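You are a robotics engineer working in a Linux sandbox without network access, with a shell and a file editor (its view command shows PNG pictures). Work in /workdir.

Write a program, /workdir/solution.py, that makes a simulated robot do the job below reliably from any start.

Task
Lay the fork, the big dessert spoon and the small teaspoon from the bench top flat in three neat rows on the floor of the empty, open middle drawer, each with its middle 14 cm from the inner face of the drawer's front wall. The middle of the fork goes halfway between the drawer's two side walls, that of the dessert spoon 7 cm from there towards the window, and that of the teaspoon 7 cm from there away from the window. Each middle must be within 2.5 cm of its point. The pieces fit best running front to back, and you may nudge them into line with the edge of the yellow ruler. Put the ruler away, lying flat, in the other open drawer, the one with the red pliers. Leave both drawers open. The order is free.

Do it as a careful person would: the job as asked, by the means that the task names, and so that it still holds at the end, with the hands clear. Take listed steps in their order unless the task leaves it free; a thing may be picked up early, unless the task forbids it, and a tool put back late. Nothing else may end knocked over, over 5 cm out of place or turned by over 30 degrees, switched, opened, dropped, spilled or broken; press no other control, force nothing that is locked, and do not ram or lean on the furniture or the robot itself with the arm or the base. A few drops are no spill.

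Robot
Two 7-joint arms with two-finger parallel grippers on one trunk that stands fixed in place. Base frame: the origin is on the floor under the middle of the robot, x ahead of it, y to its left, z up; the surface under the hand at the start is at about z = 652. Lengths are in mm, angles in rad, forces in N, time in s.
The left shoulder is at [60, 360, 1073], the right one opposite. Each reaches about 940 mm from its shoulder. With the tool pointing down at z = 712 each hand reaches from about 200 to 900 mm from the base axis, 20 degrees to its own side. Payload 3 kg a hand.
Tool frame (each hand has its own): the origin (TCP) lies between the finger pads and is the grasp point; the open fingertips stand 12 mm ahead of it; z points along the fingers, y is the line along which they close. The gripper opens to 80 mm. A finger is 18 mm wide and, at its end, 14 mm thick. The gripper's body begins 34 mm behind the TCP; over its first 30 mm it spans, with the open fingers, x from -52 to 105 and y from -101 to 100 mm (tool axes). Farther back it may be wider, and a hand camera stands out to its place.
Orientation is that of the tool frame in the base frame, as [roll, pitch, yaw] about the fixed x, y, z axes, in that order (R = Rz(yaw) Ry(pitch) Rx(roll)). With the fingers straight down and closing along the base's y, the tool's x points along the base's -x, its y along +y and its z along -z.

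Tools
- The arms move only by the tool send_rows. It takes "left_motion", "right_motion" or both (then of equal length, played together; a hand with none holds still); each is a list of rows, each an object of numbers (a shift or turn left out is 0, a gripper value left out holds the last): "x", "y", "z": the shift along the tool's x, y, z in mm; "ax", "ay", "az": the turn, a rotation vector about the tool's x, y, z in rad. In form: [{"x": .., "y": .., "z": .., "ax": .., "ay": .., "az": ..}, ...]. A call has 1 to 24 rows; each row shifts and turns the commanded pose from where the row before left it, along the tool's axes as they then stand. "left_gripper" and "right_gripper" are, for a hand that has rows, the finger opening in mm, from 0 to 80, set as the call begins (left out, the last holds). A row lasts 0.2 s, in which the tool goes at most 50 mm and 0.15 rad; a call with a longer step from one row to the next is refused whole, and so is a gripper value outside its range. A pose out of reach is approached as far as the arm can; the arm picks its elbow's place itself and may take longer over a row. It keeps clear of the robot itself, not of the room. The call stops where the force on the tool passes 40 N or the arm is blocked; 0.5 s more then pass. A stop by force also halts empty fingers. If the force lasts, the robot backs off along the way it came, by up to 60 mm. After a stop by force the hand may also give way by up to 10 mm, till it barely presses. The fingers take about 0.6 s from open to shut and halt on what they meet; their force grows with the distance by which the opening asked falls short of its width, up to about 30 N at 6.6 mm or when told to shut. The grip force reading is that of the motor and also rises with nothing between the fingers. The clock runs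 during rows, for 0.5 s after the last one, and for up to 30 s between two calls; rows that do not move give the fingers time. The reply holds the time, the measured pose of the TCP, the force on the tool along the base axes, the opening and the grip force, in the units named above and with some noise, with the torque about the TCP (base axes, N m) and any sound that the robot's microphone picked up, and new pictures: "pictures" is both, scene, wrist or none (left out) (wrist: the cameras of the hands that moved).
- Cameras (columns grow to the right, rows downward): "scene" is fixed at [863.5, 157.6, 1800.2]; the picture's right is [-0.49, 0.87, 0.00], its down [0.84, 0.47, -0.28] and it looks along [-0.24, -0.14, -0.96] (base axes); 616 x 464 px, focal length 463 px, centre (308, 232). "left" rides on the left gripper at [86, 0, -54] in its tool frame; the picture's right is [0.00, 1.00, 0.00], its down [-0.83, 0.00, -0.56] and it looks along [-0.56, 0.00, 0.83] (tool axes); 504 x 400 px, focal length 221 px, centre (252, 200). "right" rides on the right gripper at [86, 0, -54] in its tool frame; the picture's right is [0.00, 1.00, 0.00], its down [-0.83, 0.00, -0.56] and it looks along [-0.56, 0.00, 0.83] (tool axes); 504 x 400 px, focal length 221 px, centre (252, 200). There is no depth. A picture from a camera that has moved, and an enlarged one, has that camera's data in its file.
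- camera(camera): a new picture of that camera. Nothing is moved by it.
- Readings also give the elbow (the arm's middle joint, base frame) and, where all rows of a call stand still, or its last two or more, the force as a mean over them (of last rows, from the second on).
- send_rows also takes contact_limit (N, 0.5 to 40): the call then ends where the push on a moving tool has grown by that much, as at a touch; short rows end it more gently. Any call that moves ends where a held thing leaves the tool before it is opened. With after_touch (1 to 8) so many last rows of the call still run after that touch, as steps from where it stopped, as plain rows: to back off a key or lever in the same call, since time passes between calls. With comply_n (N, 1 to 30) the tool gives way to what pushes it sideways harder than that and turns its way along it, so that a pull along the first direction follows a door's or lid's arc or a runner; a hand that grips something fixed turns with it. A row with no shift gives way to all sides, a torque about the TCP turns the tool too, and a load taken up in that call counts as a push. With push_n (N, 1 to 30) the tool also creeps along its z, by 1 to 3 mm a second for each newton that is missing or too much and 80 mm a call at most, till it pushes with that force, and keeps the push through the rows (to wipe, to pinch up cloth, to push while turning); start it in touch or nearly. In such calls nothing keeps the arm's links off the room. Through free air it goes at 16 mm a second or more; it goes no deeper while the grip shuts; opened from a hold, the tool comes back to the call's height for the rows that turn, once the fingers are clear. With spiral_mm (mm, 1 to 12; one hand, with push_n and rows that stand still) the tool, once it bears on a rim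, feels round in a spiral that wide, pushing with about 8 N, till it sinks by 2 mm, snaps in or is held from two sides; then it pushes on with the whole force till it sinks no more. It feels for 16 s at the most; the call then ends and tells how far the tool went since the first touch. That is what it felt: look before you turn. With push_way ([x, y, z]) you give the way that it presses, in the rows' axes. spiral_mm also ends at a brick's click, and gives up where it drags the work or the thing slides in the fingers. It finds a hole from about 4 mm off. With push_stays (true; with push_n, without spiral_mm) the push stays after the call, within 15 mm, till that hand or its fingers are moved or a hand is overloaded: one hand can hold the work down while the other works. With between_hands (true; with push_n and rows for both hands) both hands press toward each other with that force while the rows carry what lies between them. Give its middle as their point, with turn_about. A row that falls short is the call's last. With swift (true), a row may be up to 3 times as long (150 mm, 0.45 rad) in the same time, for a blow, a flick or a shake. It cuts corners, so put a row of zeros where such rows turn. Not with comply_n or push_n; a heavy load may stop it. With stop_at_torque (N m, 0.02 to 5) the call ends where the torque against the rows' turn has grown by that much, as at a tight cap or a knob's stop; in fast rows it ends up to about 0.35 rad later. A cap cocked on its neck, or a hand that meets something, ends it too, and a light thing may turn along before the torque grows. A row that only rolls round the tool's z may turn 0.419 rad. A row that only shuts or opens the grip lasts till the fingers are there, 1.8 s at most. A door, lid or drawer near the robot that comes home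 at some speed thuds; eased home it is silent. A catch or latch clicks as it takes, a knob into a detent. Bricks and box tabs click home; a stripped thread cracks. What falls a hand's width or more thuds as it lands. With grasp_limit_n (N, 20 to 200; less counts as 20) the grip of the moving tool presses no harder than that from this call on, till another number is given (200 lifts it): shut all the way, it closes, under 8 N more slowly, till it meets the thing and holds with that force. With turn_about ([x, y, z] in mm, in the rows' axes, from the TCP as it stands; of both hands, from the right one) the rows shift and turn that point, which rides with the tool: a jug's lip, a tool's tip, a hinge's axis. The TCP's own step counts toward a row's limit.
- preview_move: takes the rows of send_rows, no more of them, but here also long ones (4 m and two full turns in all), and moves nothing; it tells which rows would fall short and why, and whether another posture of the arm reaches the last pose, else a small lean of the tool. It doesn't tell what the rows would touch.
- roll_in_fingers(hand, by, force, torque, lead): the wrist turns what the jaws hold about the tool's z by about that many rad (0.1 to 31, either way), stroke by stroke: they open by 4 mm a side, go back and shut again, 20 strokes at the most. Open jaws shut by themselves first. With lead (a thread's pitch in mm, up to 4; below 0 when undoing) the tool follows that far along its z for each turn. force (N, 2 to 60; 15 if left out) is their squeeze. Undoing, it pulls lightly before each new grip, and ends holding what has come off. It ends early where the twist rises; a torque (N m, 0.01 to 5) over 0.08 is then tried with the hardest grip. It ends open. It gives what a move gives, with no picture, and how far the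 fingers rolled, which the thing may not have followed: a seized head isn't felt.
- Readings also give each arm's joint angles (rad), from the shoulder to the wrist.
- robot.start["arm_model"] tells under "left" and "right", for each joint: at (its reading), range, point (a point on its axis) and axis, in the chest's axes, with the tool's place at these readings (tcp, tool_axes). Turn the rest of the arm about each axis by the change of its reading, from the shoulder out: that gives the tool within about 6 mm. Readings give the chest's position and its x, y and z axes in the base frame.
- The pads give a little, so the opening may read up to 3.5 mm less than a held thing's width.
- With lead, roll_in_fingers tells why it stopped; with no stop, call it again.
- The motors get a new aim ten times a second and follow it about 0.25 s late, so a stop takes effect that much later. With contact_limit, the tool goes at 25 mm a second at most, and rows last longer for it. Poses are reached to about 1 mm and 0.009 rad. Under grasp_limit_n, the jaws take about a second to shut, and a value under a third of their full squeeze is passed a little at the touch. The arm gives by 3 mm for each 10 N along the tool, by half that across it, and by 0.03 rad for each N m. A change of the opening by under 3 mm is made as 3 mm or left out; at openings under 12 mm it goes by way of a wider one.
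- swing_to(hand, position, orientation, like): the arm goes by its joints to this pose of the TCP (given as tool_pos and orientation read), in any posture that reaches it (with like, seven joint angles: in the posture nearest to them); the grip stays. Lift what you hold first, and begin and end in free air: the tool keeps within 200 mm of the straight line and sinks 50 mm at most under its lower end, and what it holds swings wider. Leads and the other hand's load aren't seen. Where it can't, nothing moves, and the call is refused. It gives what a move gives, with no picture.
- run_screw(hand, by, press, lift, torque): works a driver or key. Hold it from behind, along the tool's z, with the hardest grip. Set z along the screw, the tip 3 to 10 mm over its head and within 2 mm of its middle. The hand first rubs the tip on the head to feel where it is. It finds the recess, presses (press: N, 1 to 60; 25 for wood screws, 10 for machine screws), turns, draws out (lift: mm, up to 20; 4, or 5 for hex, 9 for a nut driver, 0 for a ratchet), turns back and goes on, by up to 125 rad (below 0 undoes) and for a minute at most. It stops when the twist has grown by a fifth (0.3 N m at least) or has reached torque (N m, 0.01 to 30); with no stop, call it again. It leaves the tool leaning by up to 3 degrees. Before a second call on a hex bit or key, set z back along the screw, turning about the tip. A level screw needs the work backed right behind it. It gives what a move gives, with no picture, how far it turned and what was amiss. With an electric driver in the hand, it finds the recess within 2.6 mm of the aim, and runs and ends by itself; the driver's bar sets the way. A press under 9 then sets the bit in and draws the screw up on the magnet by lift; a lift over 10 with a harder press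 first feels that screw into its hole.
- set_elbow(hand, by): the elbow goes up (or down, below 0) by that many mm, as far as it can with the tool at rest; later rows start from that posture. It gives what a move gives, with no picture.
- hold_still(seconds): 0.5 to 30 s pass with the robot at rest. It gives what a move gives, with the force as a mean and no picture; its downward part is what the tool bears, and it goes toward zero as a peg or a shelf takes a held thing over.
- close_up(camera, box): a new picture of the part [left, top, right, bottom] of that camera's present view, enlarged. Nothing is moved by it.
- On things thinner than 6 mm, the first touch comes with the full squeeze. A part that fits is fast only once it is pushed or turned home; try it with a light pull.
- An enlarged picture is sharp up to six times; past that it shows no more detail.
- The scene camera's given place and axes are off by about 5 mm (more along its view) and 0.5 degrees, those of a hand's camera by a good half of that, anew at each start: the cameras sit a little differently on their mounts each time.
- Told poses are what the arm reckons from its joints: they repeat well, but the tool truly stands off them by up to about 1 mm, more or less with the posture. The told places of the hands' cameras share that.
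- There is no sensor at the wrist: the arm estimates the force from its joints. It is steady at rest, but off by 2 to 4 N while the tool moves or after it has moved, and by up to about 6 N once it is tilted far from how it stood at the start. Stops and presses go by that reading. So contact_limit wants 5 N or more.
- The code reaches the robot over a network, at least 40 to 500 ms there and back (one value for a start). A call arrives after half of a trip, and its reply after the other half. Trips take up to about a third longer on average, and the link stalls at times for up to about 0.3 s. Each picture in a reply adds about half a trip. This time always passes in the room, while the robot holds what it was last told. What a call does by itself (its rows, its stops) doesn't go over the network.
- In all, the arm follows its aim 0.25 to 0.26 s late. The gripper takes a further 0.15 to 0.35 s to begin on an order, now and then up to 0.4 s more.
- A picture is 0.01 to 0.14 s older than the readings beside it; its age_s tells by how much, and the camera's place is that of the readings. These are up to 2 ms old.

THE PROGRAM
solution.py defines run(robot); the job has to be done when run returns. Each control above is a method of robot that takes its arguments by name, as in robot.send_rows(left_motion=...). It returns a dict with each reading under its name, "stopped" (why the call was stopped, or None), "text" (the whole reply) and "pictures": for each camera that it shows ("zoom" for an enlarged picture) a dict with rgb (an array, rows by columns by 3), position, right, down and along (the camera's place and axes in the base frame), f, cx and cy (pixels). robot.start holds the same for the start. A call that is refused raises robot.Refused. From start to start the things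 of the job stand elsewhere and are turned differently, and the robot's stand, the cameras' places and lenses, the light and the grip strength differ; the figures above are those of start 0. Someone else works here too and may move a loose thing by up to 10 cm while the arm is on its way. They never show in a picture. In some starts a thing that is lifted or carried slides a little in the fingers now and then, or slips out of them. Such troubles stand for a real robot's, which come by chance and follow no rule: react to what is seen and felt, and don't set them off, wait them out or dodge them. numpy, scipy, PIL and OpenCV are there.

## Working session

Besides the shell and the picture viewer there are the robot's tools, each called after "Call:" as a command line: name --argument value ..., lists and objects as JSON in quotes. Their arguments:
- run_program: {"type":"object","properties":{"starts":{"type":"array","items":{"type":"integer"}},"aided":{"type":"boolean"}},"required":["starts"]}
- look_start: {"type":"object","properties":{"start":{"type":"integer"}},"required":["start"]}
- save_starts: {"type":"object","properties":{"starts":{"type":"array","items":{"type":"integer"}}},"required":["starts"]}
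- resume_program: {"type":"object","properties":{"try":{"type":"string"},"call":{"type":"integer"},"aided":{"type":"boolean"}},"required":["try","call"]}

Start 0 reads:
t: 0.0
left_tool_pos: [505.0, 317.9, 1006.0]
left_orientation: [-3.142, 0.0, 3.141]
left_contact_force: [0.0, 0.0, 0.0]
left_ft_torque: [0.0, 0.0, 0.0]
left_gripper_width: 80.0
left_grip_force: 0.1
left_joint angles: [0.017, -0.215, 0.077, 2.491, 0.021, 0.866, 0.079]
left_elbow: [73.0, 353.9, 1399.1]
right_tool_pos: [482.8, -48.2, 1013.2]
right_orientation: [-3.142, 0.0, 3.141]
right_contact_force: [0.0, 0.0, 0.0]
right_ft_torque: [0.0, 0.0, 0.0]
right_gripper_width: 80.0
right_grip_force: 0.2
right_joint angles: [0.562, 0.0, 0.073, 2.227, 0.0, 0.915, 0.635]
right_elbow: [127.1, -311.1, 1389.0]
chest position: [-0.2, -0.1, 1073.0]
chest axes: [[1.0, 0.0, 0.0], [0.0, 1.0, 0.0], [0.0, 0.0, 1.0]]
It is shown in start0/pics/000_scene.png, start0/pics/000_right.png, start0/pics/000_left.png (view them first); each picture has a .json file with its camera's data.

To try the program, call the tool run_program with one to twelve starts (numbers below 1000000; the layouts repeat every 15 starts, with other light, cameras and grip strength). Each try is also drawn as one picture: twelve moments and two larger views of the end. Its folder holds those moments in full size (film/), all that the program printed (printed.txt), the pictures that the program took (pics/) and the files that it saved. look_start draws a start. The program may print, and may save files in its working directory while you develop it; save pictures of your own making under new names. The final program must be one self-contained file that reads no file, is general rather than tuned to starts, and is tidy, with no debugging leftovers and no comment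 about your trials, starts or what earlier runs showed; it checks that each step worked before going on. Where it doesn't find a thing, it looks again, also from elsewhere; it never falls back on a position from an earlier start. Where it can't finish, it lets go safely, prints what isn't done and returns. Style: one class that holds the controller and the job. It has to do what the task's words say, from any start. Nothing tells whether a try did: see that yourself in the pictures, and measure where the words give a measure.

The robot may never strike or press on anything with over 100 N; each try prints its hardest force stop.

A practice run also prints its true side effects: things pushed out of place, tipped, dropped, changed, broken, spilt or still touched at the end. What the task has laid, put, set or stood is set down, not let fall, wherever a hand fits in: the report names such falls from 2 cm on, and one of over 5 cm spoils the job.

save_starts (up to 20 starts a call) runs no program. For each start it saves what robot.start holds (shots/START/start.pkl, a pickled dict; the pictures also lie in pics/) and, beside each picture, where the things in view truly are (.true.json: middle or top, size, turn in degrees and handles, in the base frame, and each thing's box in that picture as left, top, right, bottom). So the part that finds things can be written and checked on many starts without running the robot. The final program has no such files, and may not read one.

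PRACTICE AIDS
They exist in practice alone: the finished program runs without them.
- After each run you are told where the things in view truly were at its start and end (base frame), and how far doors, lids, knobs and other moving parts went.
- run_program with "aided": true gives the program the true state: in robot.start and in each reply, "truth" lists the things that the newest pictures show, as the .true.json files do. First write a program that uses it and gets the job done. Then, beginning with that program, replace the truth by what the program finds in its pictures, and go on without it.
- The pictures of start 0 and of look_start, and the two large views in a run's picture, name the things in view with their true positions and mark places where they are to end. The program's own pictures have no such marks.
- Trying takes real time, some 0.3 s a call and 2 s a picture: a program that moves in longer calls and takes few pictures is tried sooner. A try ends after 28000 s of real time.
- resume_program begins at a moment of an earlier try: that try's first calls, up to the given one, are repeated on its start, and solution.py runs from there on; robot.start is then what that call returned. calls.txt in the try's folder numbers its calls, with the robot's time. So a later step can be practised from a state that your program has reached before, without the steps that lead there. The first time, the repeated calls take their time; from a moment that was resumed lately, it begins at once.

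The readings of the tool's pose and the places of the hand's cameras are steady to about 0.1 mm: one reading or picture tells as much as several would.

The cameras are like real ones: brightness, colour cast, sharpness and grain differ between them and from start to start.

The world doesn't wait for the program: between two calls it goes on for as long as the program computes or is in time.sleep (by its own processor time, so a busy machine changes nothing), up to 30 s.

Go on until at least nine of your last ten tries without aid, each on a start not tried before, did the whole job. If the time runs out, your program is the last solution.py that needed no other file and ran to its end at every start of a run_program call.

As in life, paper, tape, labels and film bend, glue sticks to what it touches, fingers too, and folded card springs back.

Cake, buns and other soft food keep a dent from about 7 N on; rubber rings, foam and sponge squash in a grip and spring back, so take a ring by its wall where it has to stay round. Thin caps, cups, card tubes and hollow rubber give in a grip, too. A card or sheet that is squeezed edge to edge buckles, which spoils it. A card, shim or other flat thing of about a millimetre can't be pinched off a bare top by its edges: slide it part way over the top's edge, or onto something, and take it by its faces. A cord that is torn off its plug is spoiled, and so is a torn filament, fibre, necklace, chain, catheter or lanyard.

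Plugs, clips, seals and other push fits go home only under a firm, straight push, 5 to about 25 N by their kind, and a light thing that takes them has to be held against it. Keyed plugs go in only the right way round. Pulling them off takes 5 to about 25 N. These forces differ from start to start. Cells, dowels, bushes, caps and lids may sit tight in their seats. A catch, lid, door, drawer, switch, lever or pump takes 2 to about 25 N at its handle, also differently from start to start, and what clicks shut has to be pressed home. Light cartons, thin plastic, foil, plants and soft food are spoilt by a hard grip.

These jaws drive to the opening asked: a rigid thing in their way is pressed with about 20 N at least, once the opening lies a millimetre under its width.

```bash
cd /workdir; ls -laR . | head -50; for f in start0/pics/*.json; do echo $f; cat $f; echo; done; nproc; free -g; python3 -V; python3 -c "import cv2, scipy, numpy; print(cv2.__version__, scipy.__version__, numpy.__version__)"; pip list 2>/dev/null
```

```text
.:
total 16
drwxr-xr-x  4 agent agent 4096 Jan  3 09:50 .
drwxr-xr-x 22 root  root  4096 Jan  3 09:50 ..
drwxr-xr-x  2 agent agent 4096 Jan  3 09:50 pics
drwxr-xr-x  3 agent agent 4096 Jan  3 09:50 start0

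./pics:
total 8
drwxr-xr-x 2 agent agent 4096 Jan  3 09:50 .
drwxr-xr-x 4 agent agent 4096 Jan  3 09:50 ..

./start0:
total 12
drwxr-xr-x 3 agent agent 4096 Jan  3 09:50 .
drwxr-xr-x 4 agent agent 4096 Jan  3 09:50 ..
drwxr-xr-x 2 agent agent 4096 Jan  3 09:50 pics

./start0/pics:
total 1056
drwxr-xr-x 2 agent agent   4096 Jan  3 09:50 .
drwxr-xr-x 3 agent agent   4096 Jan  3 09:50 ..
-rw-r--r-- 1 agent agent    189 Jan  1  1970 000_left.json
-rw-r--r-- 1 agent agent 296450 Jan  1  1970 000_left.png
-rw-r--r-- 1 agent agent    193 Jan  1  1970 000_right.json
-rw-r--r-- 1 agent agent 317203 Jan  1  1970 000_right.png
-rw-r--r-- 1 agent agent    195 Jan  1  1970 000_scene.json
-rw-r--r-- 1 agent agent 439680 Jan  1  1970 000_scene.png
start0/pics/000_left.json
{"position": [418.0, 317.4, 1059.3], "right": [0.0003, 1.0, 0.0003], "down": [0.8264, -0.0005, 0.563], "along": [0.563, -0.0, -0.8264], "f": 220.8, "cx": 252.0, "cy": 200.0, "age_s": 0.024}
start0/pics/000_right.json
{"position": [396.2, -48.8, 1067.4], "right": [0.0009, 1.0, 0.0004], "down": [0.8265, -0.0009, 0.5629], "along": [0.5629, -0.0002, -0.8265], "f": 220.8, "cx": 252.0, "cy": 200.0, "age_s": 0.05}
start0/pics/000_scene.json
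{"position": [863.5, 157.6, 1800.2], "right": [-0.4938, 0.8696, 0.0], "down": [0.8357, 0.4746, -0.2765], "along": [-0.2404, -0.1365, -0.961], "f": 463.0, "cx": 308.0, "cy": 232.0, "age_s": 0.044}
2
               total        used        free      shared  buff/cache   available
Mem:               3           0           3           0           0           3
Swap:              0           0           0
Python 3.13.15
4.12.0 1.16.1 2.3.5
```

View /workdir/start0/pics/000_scene.png

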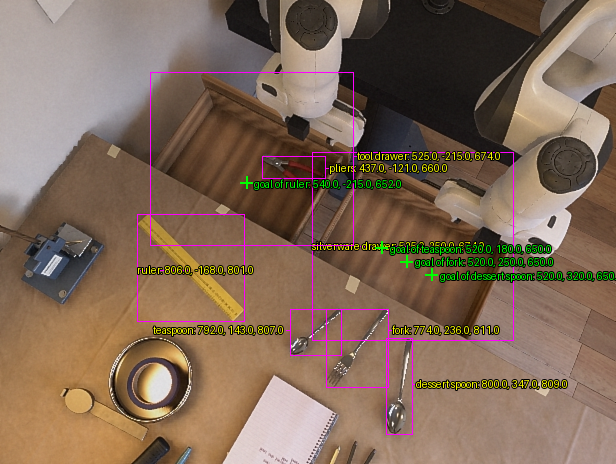

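View /workdir/start0/pics/000_right.png

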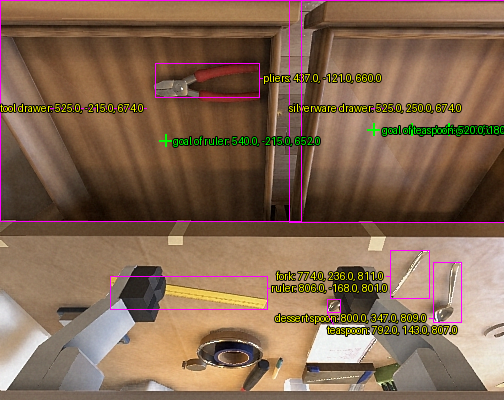

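View /workdir/start0/pics/000_left.png

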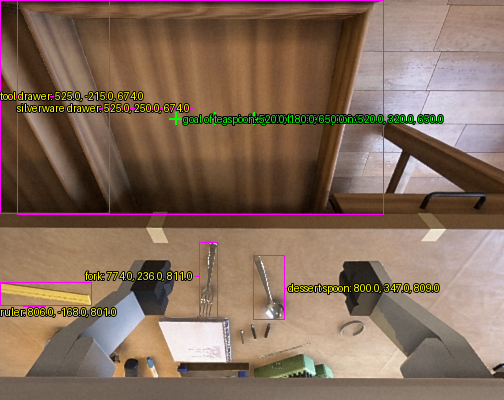

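Call:
save_starts --starts '[0,1,2,3,4,5,6,7,8,9,10,11,12,13,14]'

```text
shots/0: start.pkl, pics/000_scene.true.json, pics/000_right.true.json, pics/000_left.true.json
shots/1: start.pkl, pics/000_scene.true.json, pics/000_right.true.json, pics/000_left.true.json
shots/2: start.pkl, pics/000_scene.true.json, pics/000_right.true.json, pics/000_left.true.json
shots/3: start.pkl, pics/000_scene.true.json, pics/000_right.true.json, pics/000_left.true.json
shots/4: start.pkl, pics/000_scene.true.json, pics/000_right.true.json, pics/000_left.true.json
shots/5: start.pkl, pics/000_scene.true.json, pics/000_right.true.json, pics/000_left.true.json
shots/6: start.pkl, pics/000_scene.true.json, pics/000_right.true.json, pics/000_left.true.json
shots/7: start.pkl, pics/000_scene.true.json, pics/000_right.true.json, pics/000_left.true.json
shots/8: start.pkl, pics/000_scene.true.json, pics/000_right.true.json, pics/000_left.true.json
shots/9: start.pkl, pics/000_scene.true.json, pics/000_right.true.json, pics/000_left.true.json
shots/10: start.pkl, pics/000_scene.true.json, pics/000_right.true.json, pics/000_left.true.json
shots/11: start.pkl, pics/000_scene.true.json, pics/000_right.true.json, pics/000_left.true.json
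shots/12: start.pkl, pics/000_scene.true.json, pics/000_right.true.json, pics/000_left.true.json
shots/13: start.pkl, pics/000_scene.true.json, pics/000_right.true.json, pics/000_left.true.json
shots/14: start.pkl, pics/000_scene.true.json, pics/000_right.true.json, pics/000_left.true.json
```

```bash
cd /workdir; ls shots/0/pics; cat shots/0/pics/000_scene.true.json; echo; python3 -c "
import pickle
s=pickle.load(open('shots/0/start.pkl','rb'))
for k,v in s.items():
    if k=='pictures':
        for c,p in v.items(): print(c,{a:(b.shape if a=='rgb' else b) for a,b in p.items()})
    else: print(k,':',v)
"
python3 -c "
from PIL import Image
import numpy as np
for g in range(0,15,4):
    im=Image.new('RGB',(616*2,464*2))
    for i in range(4):
        if g+i<15: im.paste(Image.open(f'shots/{g+i}/pics/000_scene.png'),(616*(i%2),464*(i//2)))
    im.save(f'/tmp/m{g}.png')
"
```

```text
000_left.json
000_left.png
000_left.true.json
000_right.json
000_right.png
000_right.true.json
000_scene.json
000_scene.png
000_scene.true.json
{"time_s": 0.0, "things": [{"name": "fork", "centre": [774.0, 236.0, 811.0], "size": [195.0, 25.0, 22.0], "yaw": -10.0, "tilt": 0, "foot_top_z": [800.0, 822.0], "handles": [[747.0, 241.0, 807.0]], "box": [326, 309, 388, 387]}, {"name": "silverware drawer inside", "top": [540.0, 250.0, 652.0], "size": [380.0, 300.0], "yaw": -90.0}, {"name": "dessert spoon", "centre": [800.0, 347.0, 809.0], "size": [189.0, 39.0, 18.0], "yaw": 15.0, "tilt": 0, "foot_top_z": [800.0, 818.0], "handles": [[775.0, 340.0, 808.0]], "box": [386, 338, 412, 434]}, {"name": "teaspoon", "centre": [792.0, 143.0, 807.0], "size": [140.0, 29.0, 14.0], "yaw": -20.0, "tilt": 0, "foot_top_z": [800.0, 814.0], "handles": [[774.0, 150.0, 807.0]], "box": [290, 309, 341, 355]}, {"name": "ruler",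 "centre": [806.0, -168.0, 801.0], "size": [312.0, 34.0, 3.0], "yaw": -104.0, "tilt": 0, "foot_top_z": [800.0, 803.0], "box": [137, 214, 244, 321]}, {"name": "tool drawer inside", "top": [540.0, -215.0, 652.0], "size": [380.0, 300.0], "yaw": -90.0}, {"name": "silverware drawer", "centre": [525.0, 250.0, 674.0], "handles": [[318.0, 250.0, 700.0]], "moves": "slides", "axis": [-1.0, 0.0, 0.0], "now": 330.0, "shut_open": [0.0, 330.0], "box": [312, 152, 513, 340]}, {"name": "pliers", "centre": [437.0, -121.0, 660.0], "size": [173.0, 40.0, 16.0], "yaw": -86.0, "tilt": 1, "foot_top_z": [650.0, 669.0], "handles": [[442.0, -81.0, 659.0]], "box": [262, 156, 325, 178]}, {"name": "tool drawer", "centre": [525.0, -215.0, 674.0], "handles": [[318.0, -215.0, 700.0]], "moves": "slides", "axis": [-1.0, 0.0, 0.0], "now": 330.0, "shut_open": [0.0, 330.0], "box": [150, 72, 353, 245]}]}
stopped : None
text : t: 0.0
left_tool_pos: [505.0, 317.9, 1006.0]
left_orientation: [-3.142, 0.0, 3.141]
left_contact_force: [0.0, 0.0, 0.0]
left_ft_torque: [0.0, 0.0, 0.0]
left_gripper_width: 80.0
left_grip_force: 0.1
left_joint angles: [0.017, -0.215, 0.077, 2.491, 0.021, 0.866, 0.079]
left_elbow: [73.0, 353.9, 1399.1]
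right_tool_pos: [482.8, -48.2, 1013.2]
right_orientation: [-3.142, 0.0, 3.141]
right_contact_force: [0.0, 0.0, 0.0]
right_ft_torque: [0.0, 0.0, 0.0]
right_gripper_width: 80.0
right_grip_force: 0.2
right_joint angles: [0.562, 0.0, 0.073, 2.227, 0.0, 0.915, 0.635]
right_elbow: [127.1, -311.1, 1389.0]
chest position: [-0.2, -0.1, 1073.0]
chest axes: [[1.0, 0.0, 0.0], [0.0, 1.0, 0.0], [0.0, 0.0, 1.0]]
t : 0.0
left_tool_pos : [505.0, 317.9, 1006.0]
left_orientation : [-3.142, 0.0, 3.141]
left_contact_force : [0.0, 0.0, 0.0]
left_ft_torque : [0.0, 0.0, 0.0]
left_gripper_width : 80.0
left_grip_force : 0.1
left_joint angles : [0.017, -0.215, 0.077, 2.491, 0.021, 0.866, 0.079]
left_elbow : [73.0, 353.9, 1399.1]
right_tool_pos : [482.8, -48.2, 1013.2]
right_orientation : [-3.142, 0.0, 3.141]
right_contact_force : [0.0, 0.0, 0.0]
right_ft_torque : [0.0, 0.0, 0.0]
right_gripper_width : 80.0
right_grip_force : 0.2
right_joint angles : [0.562, 0.0, 0.073, 2.227, 0.0, 0.915, 0.635]
right_elbow : [127.1, -311.1, 1389.0]
chest position : [-0.2, -0.1, 1073.0]
chest axes : [[1.0, 0.0, 0.0], [0.0, 1.0, 0.0], [0.0, 0.0, 1.0]]
scene {'position': array([ 863.5,  157.6, 1800.2]), 'right': array([-0.4938,  0.8696,  0.    ]), 'down': array([ 0.8357,  0.4746, -0.2765]), 'along': array([-0.2404, -0.1365, -0.961 ]), 'f': 463.0, 'cx': 308.0, 'cy': 232.0, 'age_s': 0.044, 'rgb': (464, 616, 3)}
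right {'position': array([ 396.2,  -48.8, 1067.4]), 'right': array([9.e-04, 1.e+00, 4.e-04]), 'down': array([ 0.8265, -0.0009,  0.5629]), 'along': array([ 5.629e-01, -2.000e-04, -8.265e-01]), 'f': 220.8, 'cx': 252.0, 'cy': 200.0, 'age_s': 0.05, 'rgb': (400, 504, 3)}
left {'position': array([ 418. ,  317.4, 1059.3]), 'right': array([3.e-04, 1.e+00, 3.e-04]), 'down': array([ 8.264e-01, -5.000e-04,  5.630e-01]), 'along': array([ 0.563 , -0.    , -0.8264]), 'f': 220.8, 'cx': 252.0, 'cy': 200.0, 'age_s': 0.024, 'rgb': (400, 504, 3)}
arm_model : {'left': {'at': [0.01745, -0.21502, 0.07592, 2.49111, 0.02112, 0.86516, 0.07802], 'range': [[-2.86234, 2.86234], [-1.72788, 1.72788], [-2.86234, 2.86234], [0.10472, 3.03687], [-2.86234, 2.86234], [-0.57596, 3.12414], [-3.64774, 2.07694]], 'point': [[60.0, 360.0, 0.0], [60.0, 360.0, 0.0], [-7.4, 361.2, 308.7], [72.8, 353.5, 326.3], [417.4, 324.8, 140.0], [417.4, 324.8, 140.0], [505.1, 318.0, 33.0]], 'axis': [[0.0, 0.0, -1.0], [0.0175, 0.9998, 0.0], [0.2134, -0.0037, -0.977], [0.0916, 0.9957, 0.0162], [-0.7588, 0.0592, 0.6486], [0.0779, 0.997, 0.0001], [0.0002, -0.0001, 1.0]], 'slides': [False, False, False, False, False, False, False], 'tcp': [505.1, 318.0, -67.0], 'tool_axes': [[-1.0, -0.0001, 0.0002], [-0.0001, 1.0, 0.0001], [-0.0002, 0.0001, -1.0]]}, 'right': {'at': [0.562, 0.0007, 0.0733, 2.22617, 0.0, 0.91508, 0.63565], 'range': [[-2.86234, 2.86234], [-1.72788, 1.72788], [-2.86234, 2.86234], [0.10472, 3.03687], [-2.86234, 2.86234], [-0.57596, 3.12414], [-3.64774, 2.07694]], 'point': [[60.0, -360.0, 0.0], [60.0, -360.0, 0.0], [60.2, -359.9, 316.0], [126.6, -310.9, 315.9], [412.0, -100.5, 147.1], [412.0, -100.5, 147.1], [482.8, -48.3, 40.1]], 'axis': [[0.0, 0.0, 1.0], [-0.5329, 0.8462, 0.0], [0.0005, 0.0003, 1.0], [-0.5934, 0.8049, 0.0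], [0.6378, 0.4703, -0.61], [-0.5935, 0.8049, 0.0], [-0.0003, -0.0002, -1.0]], 'slides': [False, False, False, False, False, False, False], 'tcp': [482.8, -48.3, -59.9], 'tool_axes': [[-1.0, 0.0004, 0.0003], [0.0004, 1.0, -0.0002], [-0.0003, -0.0002, -1.0]]}}
```

View /tmp/m0.png

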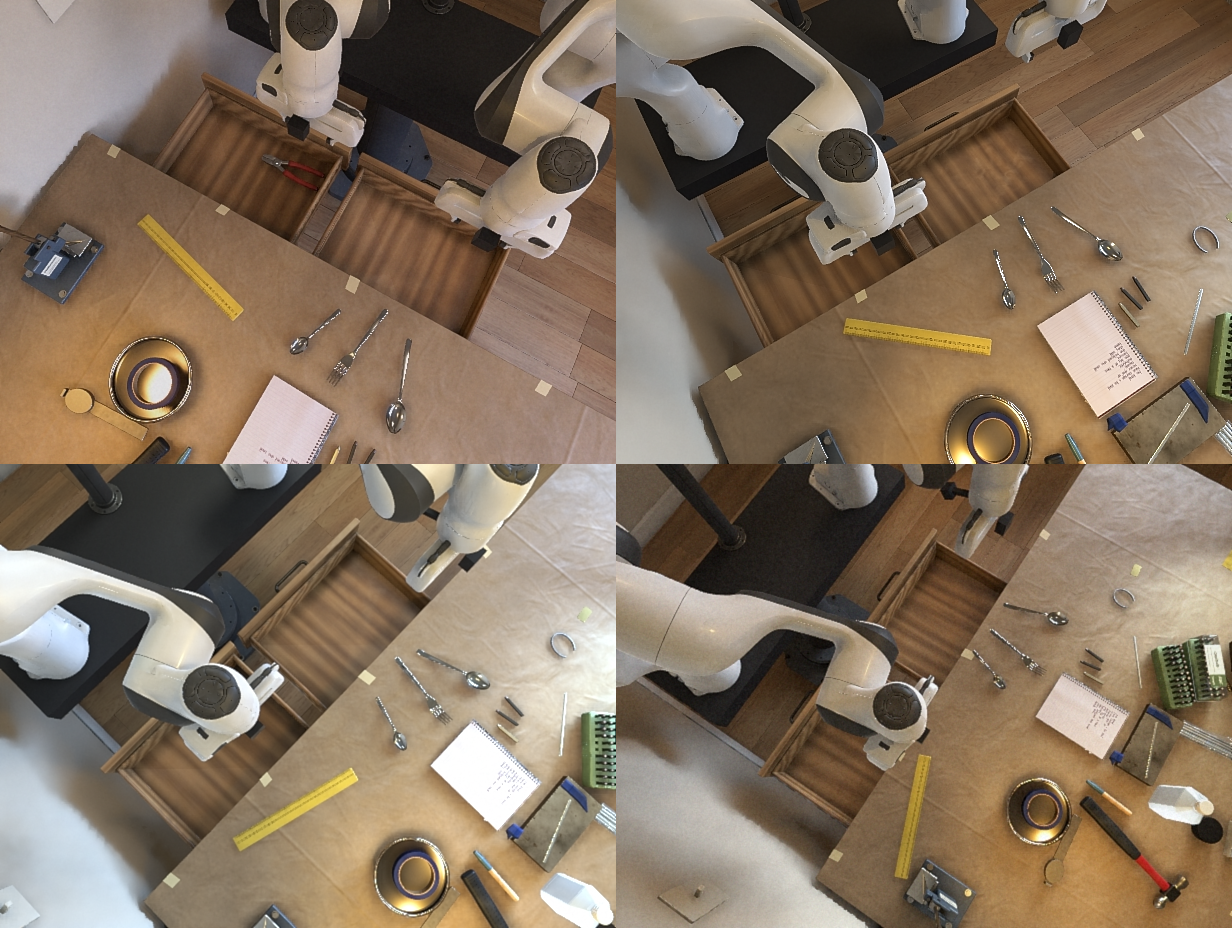

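View /tmp/m4.png

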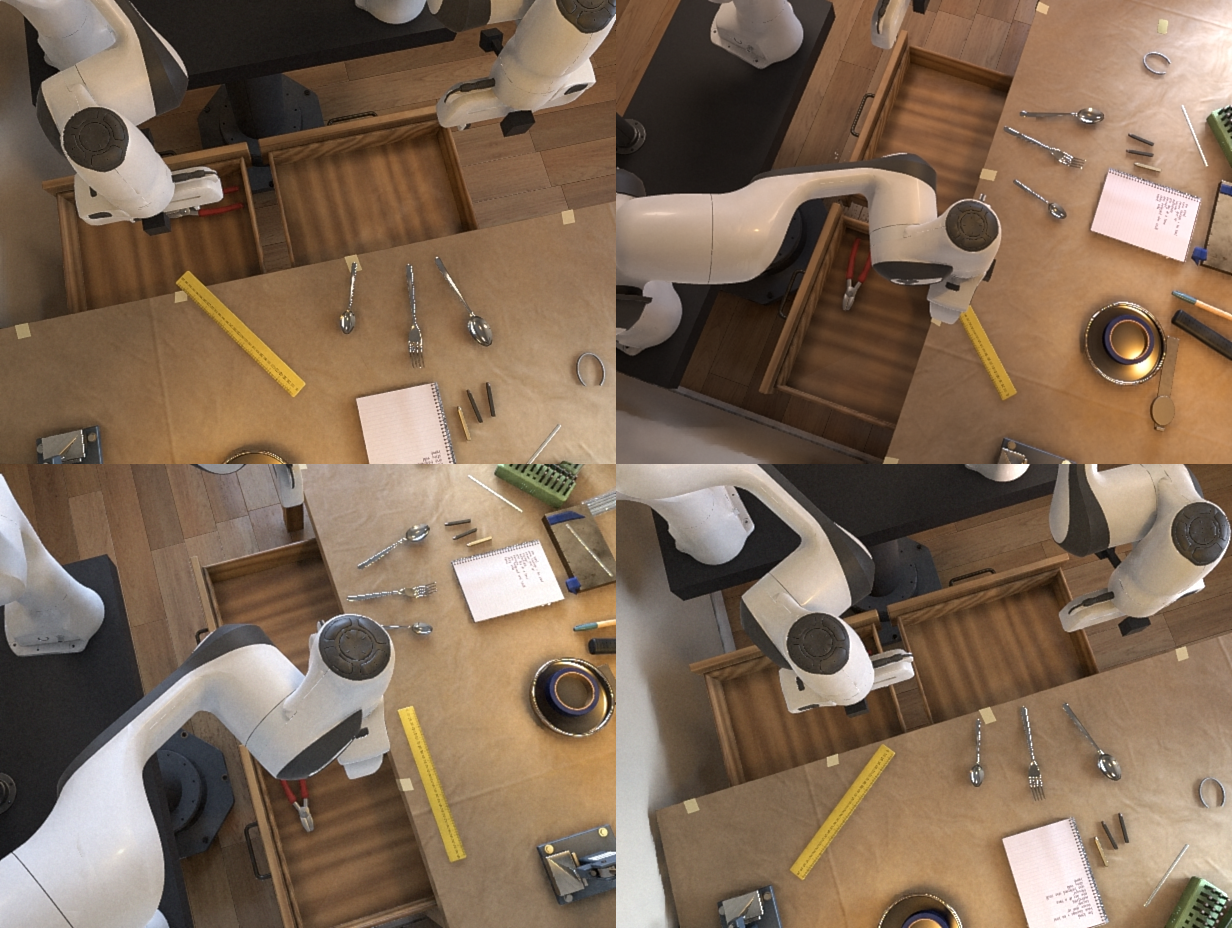

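View /tmp/m8.png

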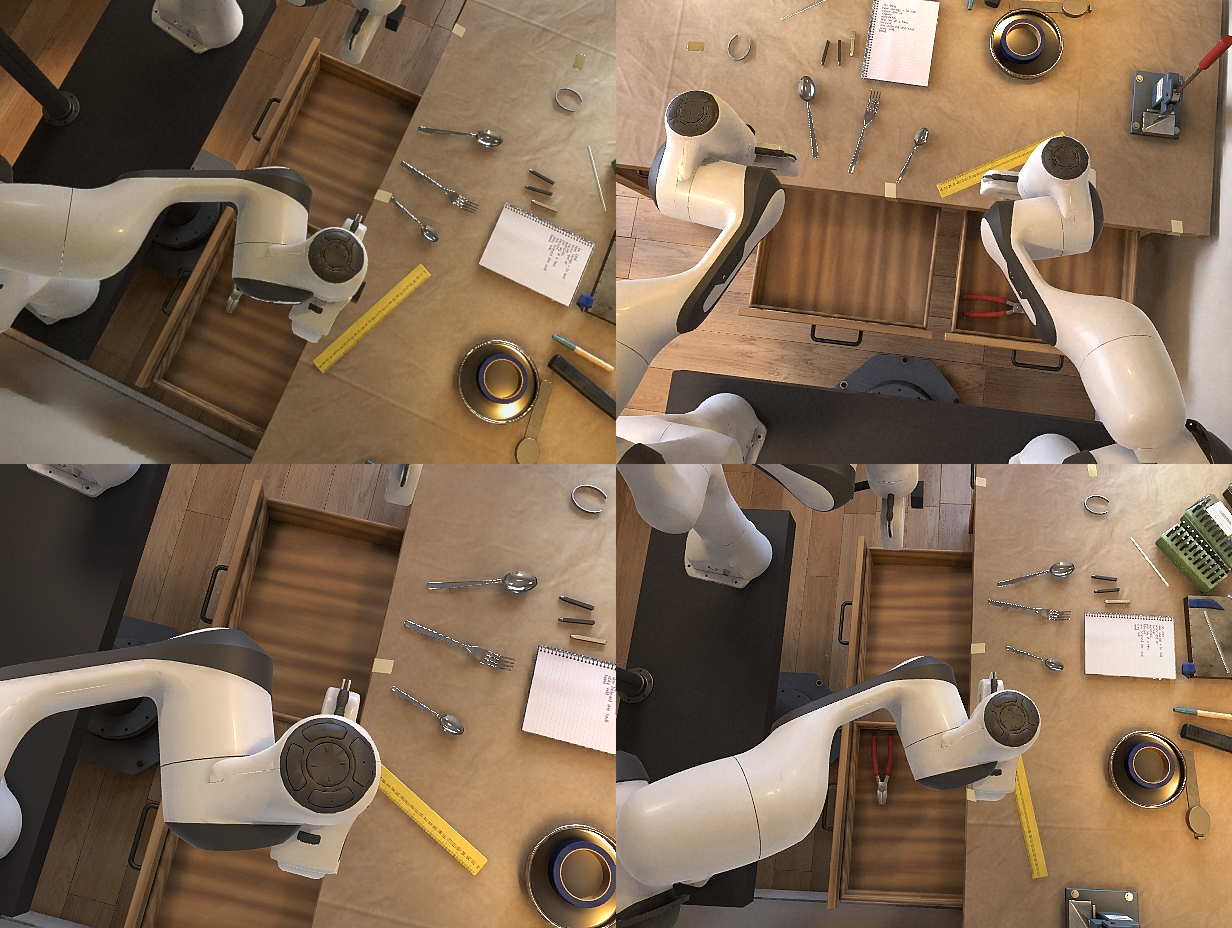

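View /tmp/m12.png

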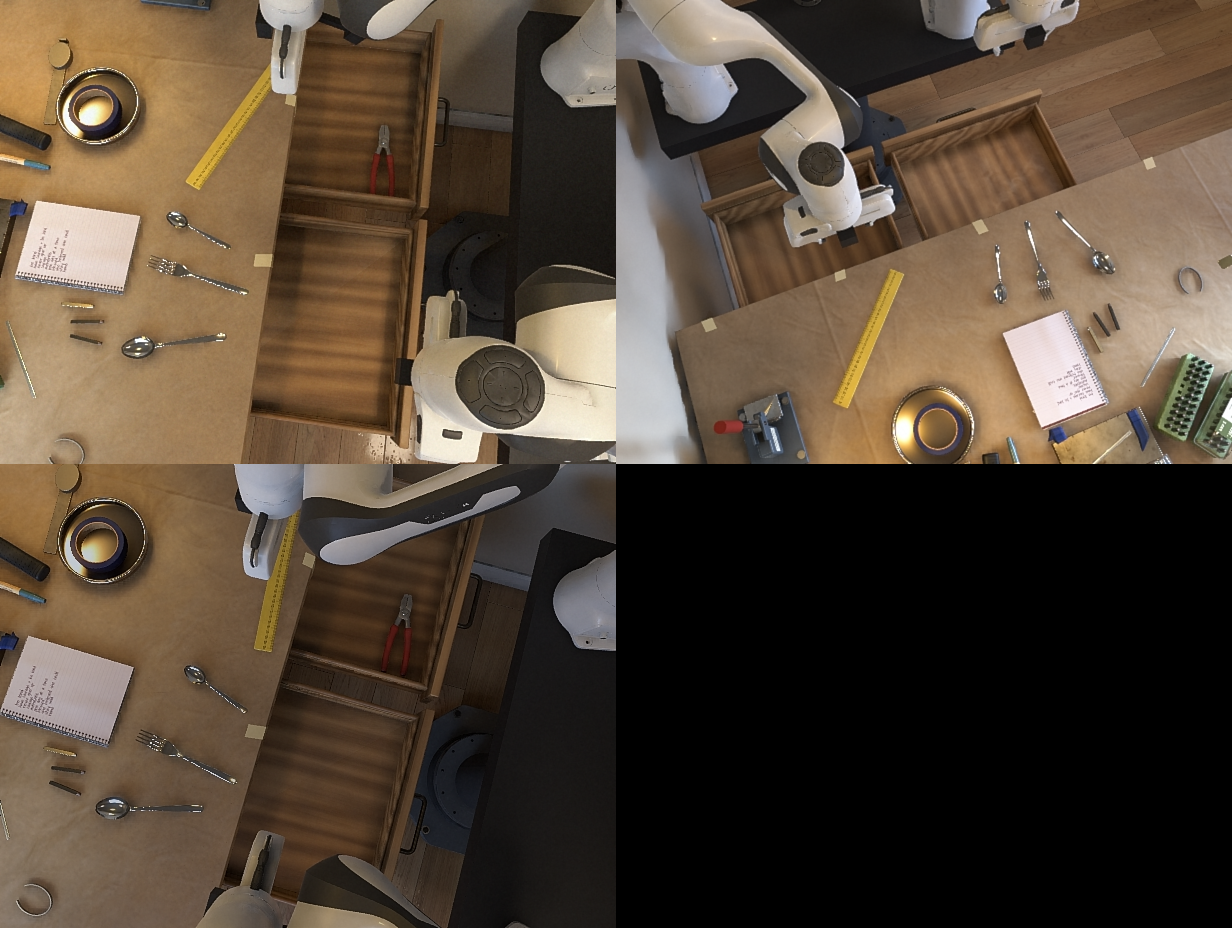

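```bash
cd /workdir; python3 -c "
import json,pickle
for i in range(15):
    s=pickle.load(open(f'shots/{i}/start.pkl','rb'))
    print('---',i,s['left_tool_pos'],s['left_orientation'],s['right_tool_pos'],s['right_orientation'],s['chest position'],s['pictures']['scene']['position'],s['pictures']['scene']['f'],s['pictures']['left']['f'])
    for t in json.load(open(f'shots/{i}/pics/000_scene.true.json'))['things']:
        if 'moves' in t: print('   ',t['name'],t['now'], end=''); continue
        print('   ',t['name'],t.get('centre',t.get('top')),t.get('size'),t.get('yaw'))
    print()
"
```

```text
--- 0 [505.0, 317.9, 1006.0] [-3.142, 0.0, 3.141] [482.8, -48.2, 1013.2] [-3.142, 0.0, 3.141] [-0.2, -0.1, 1073.0] [ 863.5  157.6 1800.2] 463.0 220.8
    fork [774.0, 236.0, 811.0] [195.0, 25.0, 22.0] -10.0
    silverware drawer inside [540.0, 250.0, 652.0] [380.0, 300.0] -90.0
    dessert spoon [800.0, 347.0, 809.0] [189.0, 39.0, 18.0] 15.0
    teaspoon [792.0, 143.0, 807.0] [140.0, 29.0, 14.0] -20.0
    ruler [806.0, -168.0, 801.0] [312.0, 34.0, 3.0] -104.0
    tool drawer inside [540.0, -215.0, 652.0] [380.0, 300.0] -90.0
    silverware drawer 330.0    pliers [437.0, -121.0, 660.0] [173.0, 40.0, 16.0] -86.0
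    tool drawer 330.0
--- 1 [479.4, 336.2, 1058.9] [3.141, 0.0, -3.141] [635.8, -148.0, 1022.0] [-3.142, 0.0, 3.141] [0.0, -0.2, 1072.8] [ 917.  -209.3 1780.1] 451.8 220.8
    fork [783.0, 161.0, 811.0] [195.0, 25.0, 22.0] -10.0
    silverware drawer inside [540.0, 200.0, 652.0] [380.0, 300.0] -90.0
    dessert spoon [800.0, 280.0, 809.0] [189.0, 39.0, 18.0] 15.0
    teaspoon [790.0, 60.0, 807.0] [140.0, 29.0, 14.0] -20.0
    ruler [798.0, -165.0, 801.0] [312.0, 34.0, 3.0] -130.0
    tool drawer inside [540.0, -265.0, 652.0] [380.0, 300.0] -90.0
    tool drawer 330.0    silverware drawer 330.0    punch lever -0.0    punch pin 0.0
--- 2 [623.1, 307.9, 1073.3] [-3.142, 0.0, 3.142] [551.3, -153.5, 1015.5] [3.141, 0.0, -3.14] [-0.1, 0.1, 1073.1] [ 688.7 -141.4 1839. ] 446.2 220.8
    fork [780.0, 180.0, 811.0] [195.0, 25.0, 22.0] -10.0
    silverware drawer inside [540.0, 200.0, 652.0] [380.0, 300.0] -90.0
    dessert spoon [799.0, 270.0, 809.0] [189.0, 39.0, 18.0] 15.0
    teaspoon [780.0, 70.0, 807.0] [140.0, 29.0, 14.0] -20.0
    ruler [756.0, -223.0, 801.0] [312.0, 34.0, 3.0] 74.0
    tool drawer inside [540.0, -265.0, 652.0] [380.0, 300.0] -90.0
    tool drawer 330.0    pliers [437.0, -172.0, 660.0] [173.0, 40.0, 16.0] -86.0
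    silverware drawer 330.0    small letter stamp [965.0, 303.0, 803.0] [6.0, 6.0, 60.0] -96.0
    small letter stamp [970.0, 271.0, 803.0] [6.0, 6.0, 60.0] -82.0

--- 3 [559.4, 238.3, 1064.1] [-3.142, 0.0, -3.141] [650.8, -216.1, 1007.4] [3.142, 0.0, -3.142] [0.0, -0.1, 1072.7] [ 727.8 -268.5 1832.2] 379.4 220.8
    fork [776.0, 142.0, 811.0] [195.0, 25.0, 22.0] -10.0
    silverware drawer inside [540.0, 150.0, 652.0] [380.0, 300.0] -90.0
    dessert spoon [763.0, 270.0, 809.0] [189.0, 39.0, 18.0] 15.0
    teaspoon [737.0, 56.0, 807.0] [140.0, 29.0, 14.0] -20.0
    ruler [774.0, -385.0, 801.0] [312.0, 34.0, 3.0] -68.0
    tool drawer inside [540.0, -315.0, 652.0] [380.0, 300.0] -90.0
    tool drawer 330.0    silverware drawer 330.0    punch lever -0.0    punch pin 0.0    steel dish [1039.0, -201.0, 814.0] [172.0, 172.0, 27.0] -90.0
    blue masking tape roll [1044.0, -192.0, 816.0] [100.0, 98.0, 24.0] -90.0

--- 4 [526.1, 345.9, 1061.9] [3.142, 0.0, 3.141] [548.8, -188.7, 1002.8] [3.141, 0.0, 3.141] [-0.1, 0.1, 1073.2] [ 821.9  -18.3 1818.6] 526.3 220.8
    fork [786.0, 202.0, 811.0] [195.0, 25.0, 22.0] -10.0
    silverware drawer inside [540.0, 200.0, 652.0] [380.0, 300.0] -90.0
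    dessert spoon [780.0, 300.0, 809.0] [189.0, 39.0, 18.0] 15.0
    teaspoon [730.0, 93.0, 807.0] [140.0, 29.0, 14.0] -20.0
    ruler [750.0, -127.0, 801.0] [312.0, 34.0, 3.0] -145.0
    tool drawer inside [540.0, -265.0, 652.0] [380.0, 300.0] -90.0
    tool drawer 330.0    pliers [437.0, -172.0, 660.0] [173.0, 40.0, 16.0] -86.0
    silverware drawer 330.0
--- 5 [421.6, 301.2, 1095.3] [-3.141, 0.0, -3.141] [672.7, -112.8, 1064.0] [3.141, 0.0, 3.141] [0.1, -0.2, 1073.0] [ 683.4 -337.1 2144.7] 637.4 220.8
    fork [761.0, 264.0, 811.0] [195.0, 25.0, 22.0] -10.0
    silverware drawer inside [540.0, 250.0, 652.0] [380.0, 300.0] -90.0
    dessert spoon [780.0, 350.0, 809.0] [189.0, 39.0, 18.0] 15.0
    teaspoon [788.0, 145.0, 807.0] [140.0, 29.0, 14.0] -20.0
    ruler [737.0, -169.0, 801.0] [312.0, 34.0, 3.0] 136.0
    tool drawer inside [540.0, -215.0, 652.0] [380.0, 300.0] -90.0
    punch lever -0.0    punch pin 0.0    tool drawer 330.0    silverware drawer 330.0    steel dish [1039.0, -101.0, 814.0] [172.0, 172.0, 27.0] -90.0
    blue masking tape roll [1044.0, -92.0, 816.0] [100.0, 98.0, 24.0] -90.0

--- 6 [568.0, 342.8, 1062.9] [3.141, 0.002, 3.142] [537.7, -105.3, 1094.7] [3.141, 0.0, 3.142] [-0.0, 0.0, 1073.0] [ 451.3 -248.  1817.7] 503.3 220.8
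    fork [761.0, 176.0, 811.0] [195.0, 25.0, 22.0] -10.0
    silverware drawer inside [540.0, 200.0, 652.0] [380.0, 300.0] -90.0
    dessert spoon [802.0, 282.0, 809.0] [189.0, 39.0, 18.0] 15.0
    teaspoon [753.0, 95.0, 807.0] [140.0, 29.0, 14.0] -20.0
    ruler [708.0, -231.0, 801.0] [312.0, 34.0, 3.0] -90.0
    tool drawer inside [540.0, -265.0, 652.0] [380.0, 300.0] -90.0
    silverware drawer 330.0    tool drawer 330.0
--- 7 [580.9, 333.8, 1021.9] [-3.142, 0.0, -3.141] [576.6, -119.3, 1019.3] [3.141, 0.0, -3.141] [0.2, -0.0, 1072.9] [ 758.3  -49.1 1829.5] 487.5 220.8
    fork [766.0, 174.0, 811.0] [195.0, 25.0, 22.0] -10.0
    silverware drawer inside [540.0, 200.0, 652.0] [380.0, 300.0] -90.0
    dessert spoon [780.0, 300.0, 809.0] [189.0, 39.0, 18.0] 15.0
    teaspoon [734.0, 68.0, 807.0] [140.0, 29.0, 14.0] -20.0
    ruler [764.0, -230.0, 801.0] [312.0, 34.0, 3.0] -53.0
    tool drawer inside [540.0, -265.0, 652.0] [380.0, 300.0] -90.0
    silverware drawer 330.0    tool drawer 330.0    pliers [437.0, -172.0, 660.0] [173.0, 40.0, 16.0] -86.0
    small letter stamp [965.0, 303.0, 803.0] [6.0, 6.0, 60.0] -96.0

--- 8 [468.3, 309.7, 1098.1] [3.14, -0.002, 3.142] [601.3, -152.9, 1104.0] [-3.141, 0.0, -3.142] [0.0, 0.0, 1073.1] [ 631.  -284.1 2166.3] 637.4 220.8
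    fork [716.0, 184.0, 811.0] [195.0, 25.0, 22.0] -10.0
    silverware drawer inside [490.0, 200.0, 652.0] [380.0, 300.0] -90.0
    dessert spoon [713.0, 315.0, 809.0] [189.0, 39.0, 18.0] 15.0
    teaspoon [697.0, 93.0, 807.0] [140.0, 29.0, 14.0] -20.0
    ruler [704.0, -140.0, 801.0] [312.0, 34.0, 3.0] -113.0
    tool drawer inside [490.0, -265.0, 652.0] [380.0, 300.0] -90.0
    punch lever -0.0    silverware drawer 330.0
--- 9 [566.6, 298.2, 1089.0] [3.142, 0.0, 3.14] [592.7, -217.2, 1002.6] [3.141, 0.0, 3.142] [-0.2, 0.2, 1073.0] [ 326.7  -38.3 2185. ] 637.4 220.8
    fork [738.0, 140.0, 811.0] [195.0, 25.0, 22.0] -10.0
    silverware drawer inside [490.0, 150.0, 652.0] [380.0, 300.0] -90.0
    dessert spoon [759.0, 263.0, 809.0] [189.0, 39.0, 18.0] 15.0
    teaspoon [699.0, 26.0, 807.0] [140.0, 29.0, 14.0] -20.0
    ruler [705.0, -179.0, 801.0] [312.0, 34.0, 3.0] -60.0
    tool drawer inside [490.0, -315.0, 652.0] [380.0, 300.0] -90.0
    tool drawer 330.0    pliers [387.0, -222.0, 660.0] [173.0, 40.0, 16.0] -86.0
    punch lever -0.0    steel dish [989.0, -201.0, 814.0] [172.0, 172.0, 27.0] -90.0
    blue masking tape roll [994.0, -192.0, 816.0] [100.0, 98.0, 24.0] -90.0

--- 10 [619.0, 300.3, 1051.9] [-3.141, 0.0, -3.142] [610.3, -169.4, 1107.6] [-3.141, 0.0, -3.142] [-0.0, -0.0, 1073.0] [ 600.6 -204.7 1843.9] 628.3 220.8
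    fork [780.0, 130.0, 811.0] [195.0, 25.0, 22.0] -10.0
    silverware drawer inside [540.0, 150.0, 652.0] [380.0, 300.0] -90.0
    dessert spoon [798.0, 246.0, 809.0] [189.0, 39.0, 18.0] 15.0
    teaspoon [753.0, 7.0, 807.0] [140.0, 29.0, 14.0] -20.0
    ruler [755.0, -148.0, 801.0] [312.0, 34.0, 3.0] 151.0
    tool drawer inside [540.0, -315.0, 652.0] [380.0, 300.0] -90.0
    silverware drawer 330.0    small letter stamp [965.0, 253.0, 803.0] [6.0, 6.0, 60.0] -96.0
    small letter stamp [970.0, 221.0, 803.0] [6.0, 6.0, 60.0] -82.0
    finished cuff bracelet [952.0, 450.0, 803.0] [59.0, 50.0, 6.0] -10.0

--- 11 [478.4, 307.3, 1027.6] [-3.142, 0.0, -3.142] [659.9, -130.7, 1010.3] [3.142, 0.0, 3.141] [0.2, -0.1, 1073.1] [ 564.1 -217.4 1828.2] 463.4 220.8
    fork [781.0, 214.0, 811.0] [195.0, 25.0, 22.0] -10.0
    silverware drawer inside [540.0, 200.0, 652.0] [380.0, 300.0] -90.0
    dessert spoon [799.0, 300.0, 809.0] [189.0, 39.0, 18.0] 15.0
    teaspoon [796.0, 95.0, 807.0] [140.0, 29.0, 14.0] -20.0
    ruler [774.0, -236.0, 801.0] [312.0, 34.0, 3.0] 103.0
    tool drawer inside [540.0, -265.0, 652.0] [380.0, 300.0] -90.0
    silverware drawer 330.0    tool drawer 330.0    pliers [437.0, -171.0, 660.0] [173.0, 40.0, 16.0] -86.0
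    punch lever -0.0    steel dish [1039.0, -151.0, 814.0] [172.0, 172.0, 27.0] -90.0
    punch pin 0.0    blue masking tape roll [1044.0, -142.0, 816.0] [100.0, 98.0, 24.0] -90.0

--- 12 [391.8, 331.6, 1044.9] [3.141, -0.002, 3.141] [641.3, -137.1, 1043.3] [-3.142, -0.002, -3.141] [0.0, 0.0, 1072.9] [ 559.8  332.6 1799. ] 526.9 220.8
    fork [779.0, 212.0, 811.0] [195.0, 25.0, 22.0] -10.0
    silverware drawer inside [540.0, 250.0, 652.0] [380.0, 300.0] -90.0
    dessert spoon [802.0, 338.0, 809.0] [189.0, 39.0, 18.0] 15.0
    teaspoon [796.0, 125.0, 807.0] [140.0, 29.0, 14.0] -20.0
    ruler [761.0, -106.0, 801.0] [312.0, 34.0, 3.0] 65.0
    tool drawer inside [540.0, -215.0, 652.0] [380.0, 300.0] -90.0
    punch lever -0.0    tool drawer 330.0    silverware drawer 330.0    punch pin 0.0    pliers [437.0, -121.0, 660.0] [173.0, 40.0, 16.0] -86.0

--- 13 [426.5, 323.9, 1103.5] [-3.141, 0.0, 3.141] [643.9, -130.8, 1018.9] [-3.141, 0.0, 3.141] [-0.0, 0.1, 1073.0] [1072.5 -135.4 2115.8] 608.2 220.8
    fork [787.0, 251.0, 811.0] [195.0, 25.0, 22.0] -10.0
    silverware drawer inside [540.0, 250.0, 652.0] [380.0, 300.0] -90.0
    dessert spoon [787.0, 368.0, 809.0] [189.0, 39.0, 18.0] 15.0
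    teaspoon [786.0, 158.0, 807.0] [140.0, 29.0, 14.0] -20.0
    ruler [812.0, -158.0, 801.0] [312.0, 34.0, 3.0] 137.0
    tool drawer inside [540.0, -215.0, 652.0] [380.0, 300.0] -90.0
    tool drawer 330.0    punch lever -0.0    punch pin 0.0    pliers [437.0, -121.0, 660.0] [173.0, 40.0, 16.0] -86.0
    silverware drawer 330.0    steel dish [1039.0, -101.0, 814.0] [172.0, 172.0, 27.0] -90.0
    blue masking tape roll [1044.0, -92.0, 816.0] [100.0, 98.0, 24.0] -90.0

--- 14 [526.9, 293.7, 1037.4] [-3.142, 0.0, -3.142] [641.8, -228.8, 1042.5] [-3.142, 0.0, 3.14] [-0.0, 0.2, 1073.0] [ 503.6  102.3 1833.9] 570.9 220.8
    fork [718.0, 143.0, 811.0] [195.0, 25.0, 22.0] -10.0
    silverware drawer inside [490.0, 150.0, 652.0] [380.0, 300.0] -90.0
    dessert spoon [757.0, 245.0, 809.0] [189.0, 39.0, 18.0] 15.0
    teaspoon [706.0, 10.0, 807.0] [140.0, 29.0, 14.0] -20.0
    ruler [659.0, -239.0, 801.0] [312.0, 34.0, 3.0] 95.0
    tool drawer inside [490.0, -315.0, 652.0] [380.0, 300.0] -90.0
    punch lever -0.0    punch pin 0.0    silverware drawer 330.0    tool drawer 330.0    steel dish [989.0, -201.0, 814.0] [172.0, 172.0, 27.0] -90.0
    blue masking tape roll [994.0, -192.0, 816.0] [100.0, 98.0, 24.0] -90.0
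```

```bash
mkdir -p /workdir/dev; cd /workdir; cat > dev/base.py <<'EOF'
import numpy as np, pickle, time
from scipy.spatial.transform import Rotation as Rot

def down(yaw=0.0, lean=0.0):
    """fingers down; yaw 0: camera on the robot's side. lean>0: fingers point away from the camera side"""
    R = np.diag([-1.0, 1.0, -1.0])
    return Rot.from_euler('z', yaw).as_matrix() @ Rot.from_euler('y', -lean).as_matrix() @ R

class B:
    def __init__(s, robot):
        s.r = robot; s.last = dict(robot.start); s.n=0
    def pose(s, h):
        return np.array(s.last[h+'_tool_pos'], float), Rot.from_euler('xyz', s.last[h+'_orientation']).as_matrix()
    def rows(s, h, p1, R1=None, step=45.0, turn=0.14, n=None):
        p0, R0 = s.pose(h); p1=np.array(p1,float)
        if R1 is None: R1 = R0
        rv = Rot.from_matrix(R0.T @ R1).as_rotvec()
        n = n or max(1, int(np.ceil(max(np.linalg.norm(p1-p0)/step, np.linalg.norm(rv)/turn))))
        out=[]
        for k in range(n):
            Rk = R0 @ Rot.from_rotvec(rv*k/n).as_matrix()
            d = Rk.T @ (p1-p0)/n
            out.append(dict(zip(('x','y','z','ax','ay','az'), map(float,[*d,*(rv/n)]))))
        return out
    def send(s, **kw):
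        rep = s.r.send_rows(**kw); s.last.update(rep); return rep
    def go(s, h, p, R=None, step=45.0, **kw):
        rows = s.rows(h,p,R,step)
        for i in range(0,len(rows),24):
            rep = s.send(**{h+'_motion': rows[i:i+24]}, **kw)
            if rep['stopped']: print('STOP', rep['stopped']); break
        print('go',h,np.round(p,1),'->',rep[h+'_tool_pos'],rep[h+'_orientation'],'F',rep[h+'_contact_force'],'w',rep[h+'_gripper_width'],'t',rep['t'])
        return rep
    def grip(s,h,w,n=4,**kw):
        rep=s.send(**{h+'_motion':[{}]*n, h+'_gripper':w},**kw)
        print('grip',w,'->',rep[h+'_gripper_width'],rep[h+'_grip_force'],rep[h+'_tool_pos'],'F',rep[h+'_contact_force'],rep['t'])
        return rep
    def pic(s,cam,box=None):
        rep = s.r.camera(camera=cam) if box is None else s.r.close_up(camera=cam,box=box)
        return rep
EOF
cat > dev/e1.py <<'EOF'
def run(robot):
    import os; print(os.getcwd(), os.listdir('.'))
    b=B(robot)
    print([t['name'] for t in robot.start['truth']])
    b.go('right',[450,-330,1050],down())
    rep=b.go('left',[500,250,1050],down(0,-0.45))
    print(rep['text']); print(rep.keys())
    rep=b.pic('left'); print(rep['text']); print(rep.keys())
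    b.go('left',[720,250,1000],down()); b.pic('left')
    rep=b.pic('left',[126,40,378,240]); print(rep['text'],{k:(v.shape if k=='rgb' else v) for k,v in rep['pictures']['zoom'].items()})
    b.go('left',[747,241,900],down(np.radians(-10))); b.pic('left')
    b.go('left',[747,241,850],down(np.radians(-10))); b.pic('left')
    rep=b.go('left',[747,241,805],down(np.radians(-10)),step=5,contact_limit=6,left_gripper=40); print(rep['text']); b.pic('left')
    b.grip('left',0); b.pic('left')
    b.go('left',[747,241,860],step=20); b.pic('left'); b.pic('scene')
    b.go('left',[600,250,860],down()); 
    b.go('left',[510,250,860],down()); b.pic('left')
    b.go('left',[510,250,700],down(),step=30); b.pic('left');b.pic('scene')
    rep=b.go('left',[510,250,655],down(),step=5,contact_limit=6); print(rep['text']); b.pic('left')
    b.grip('left',35); b.pic('left')
    b.go('left',[510,250,760],down(),step=30); b.pic('left')
    b.go('left',[520,250,900],down(),left_gripper=80); b.pic('left')
EOF
cat dev/base.py dev/e1.py > solution.py
```

```text
(no output)
```

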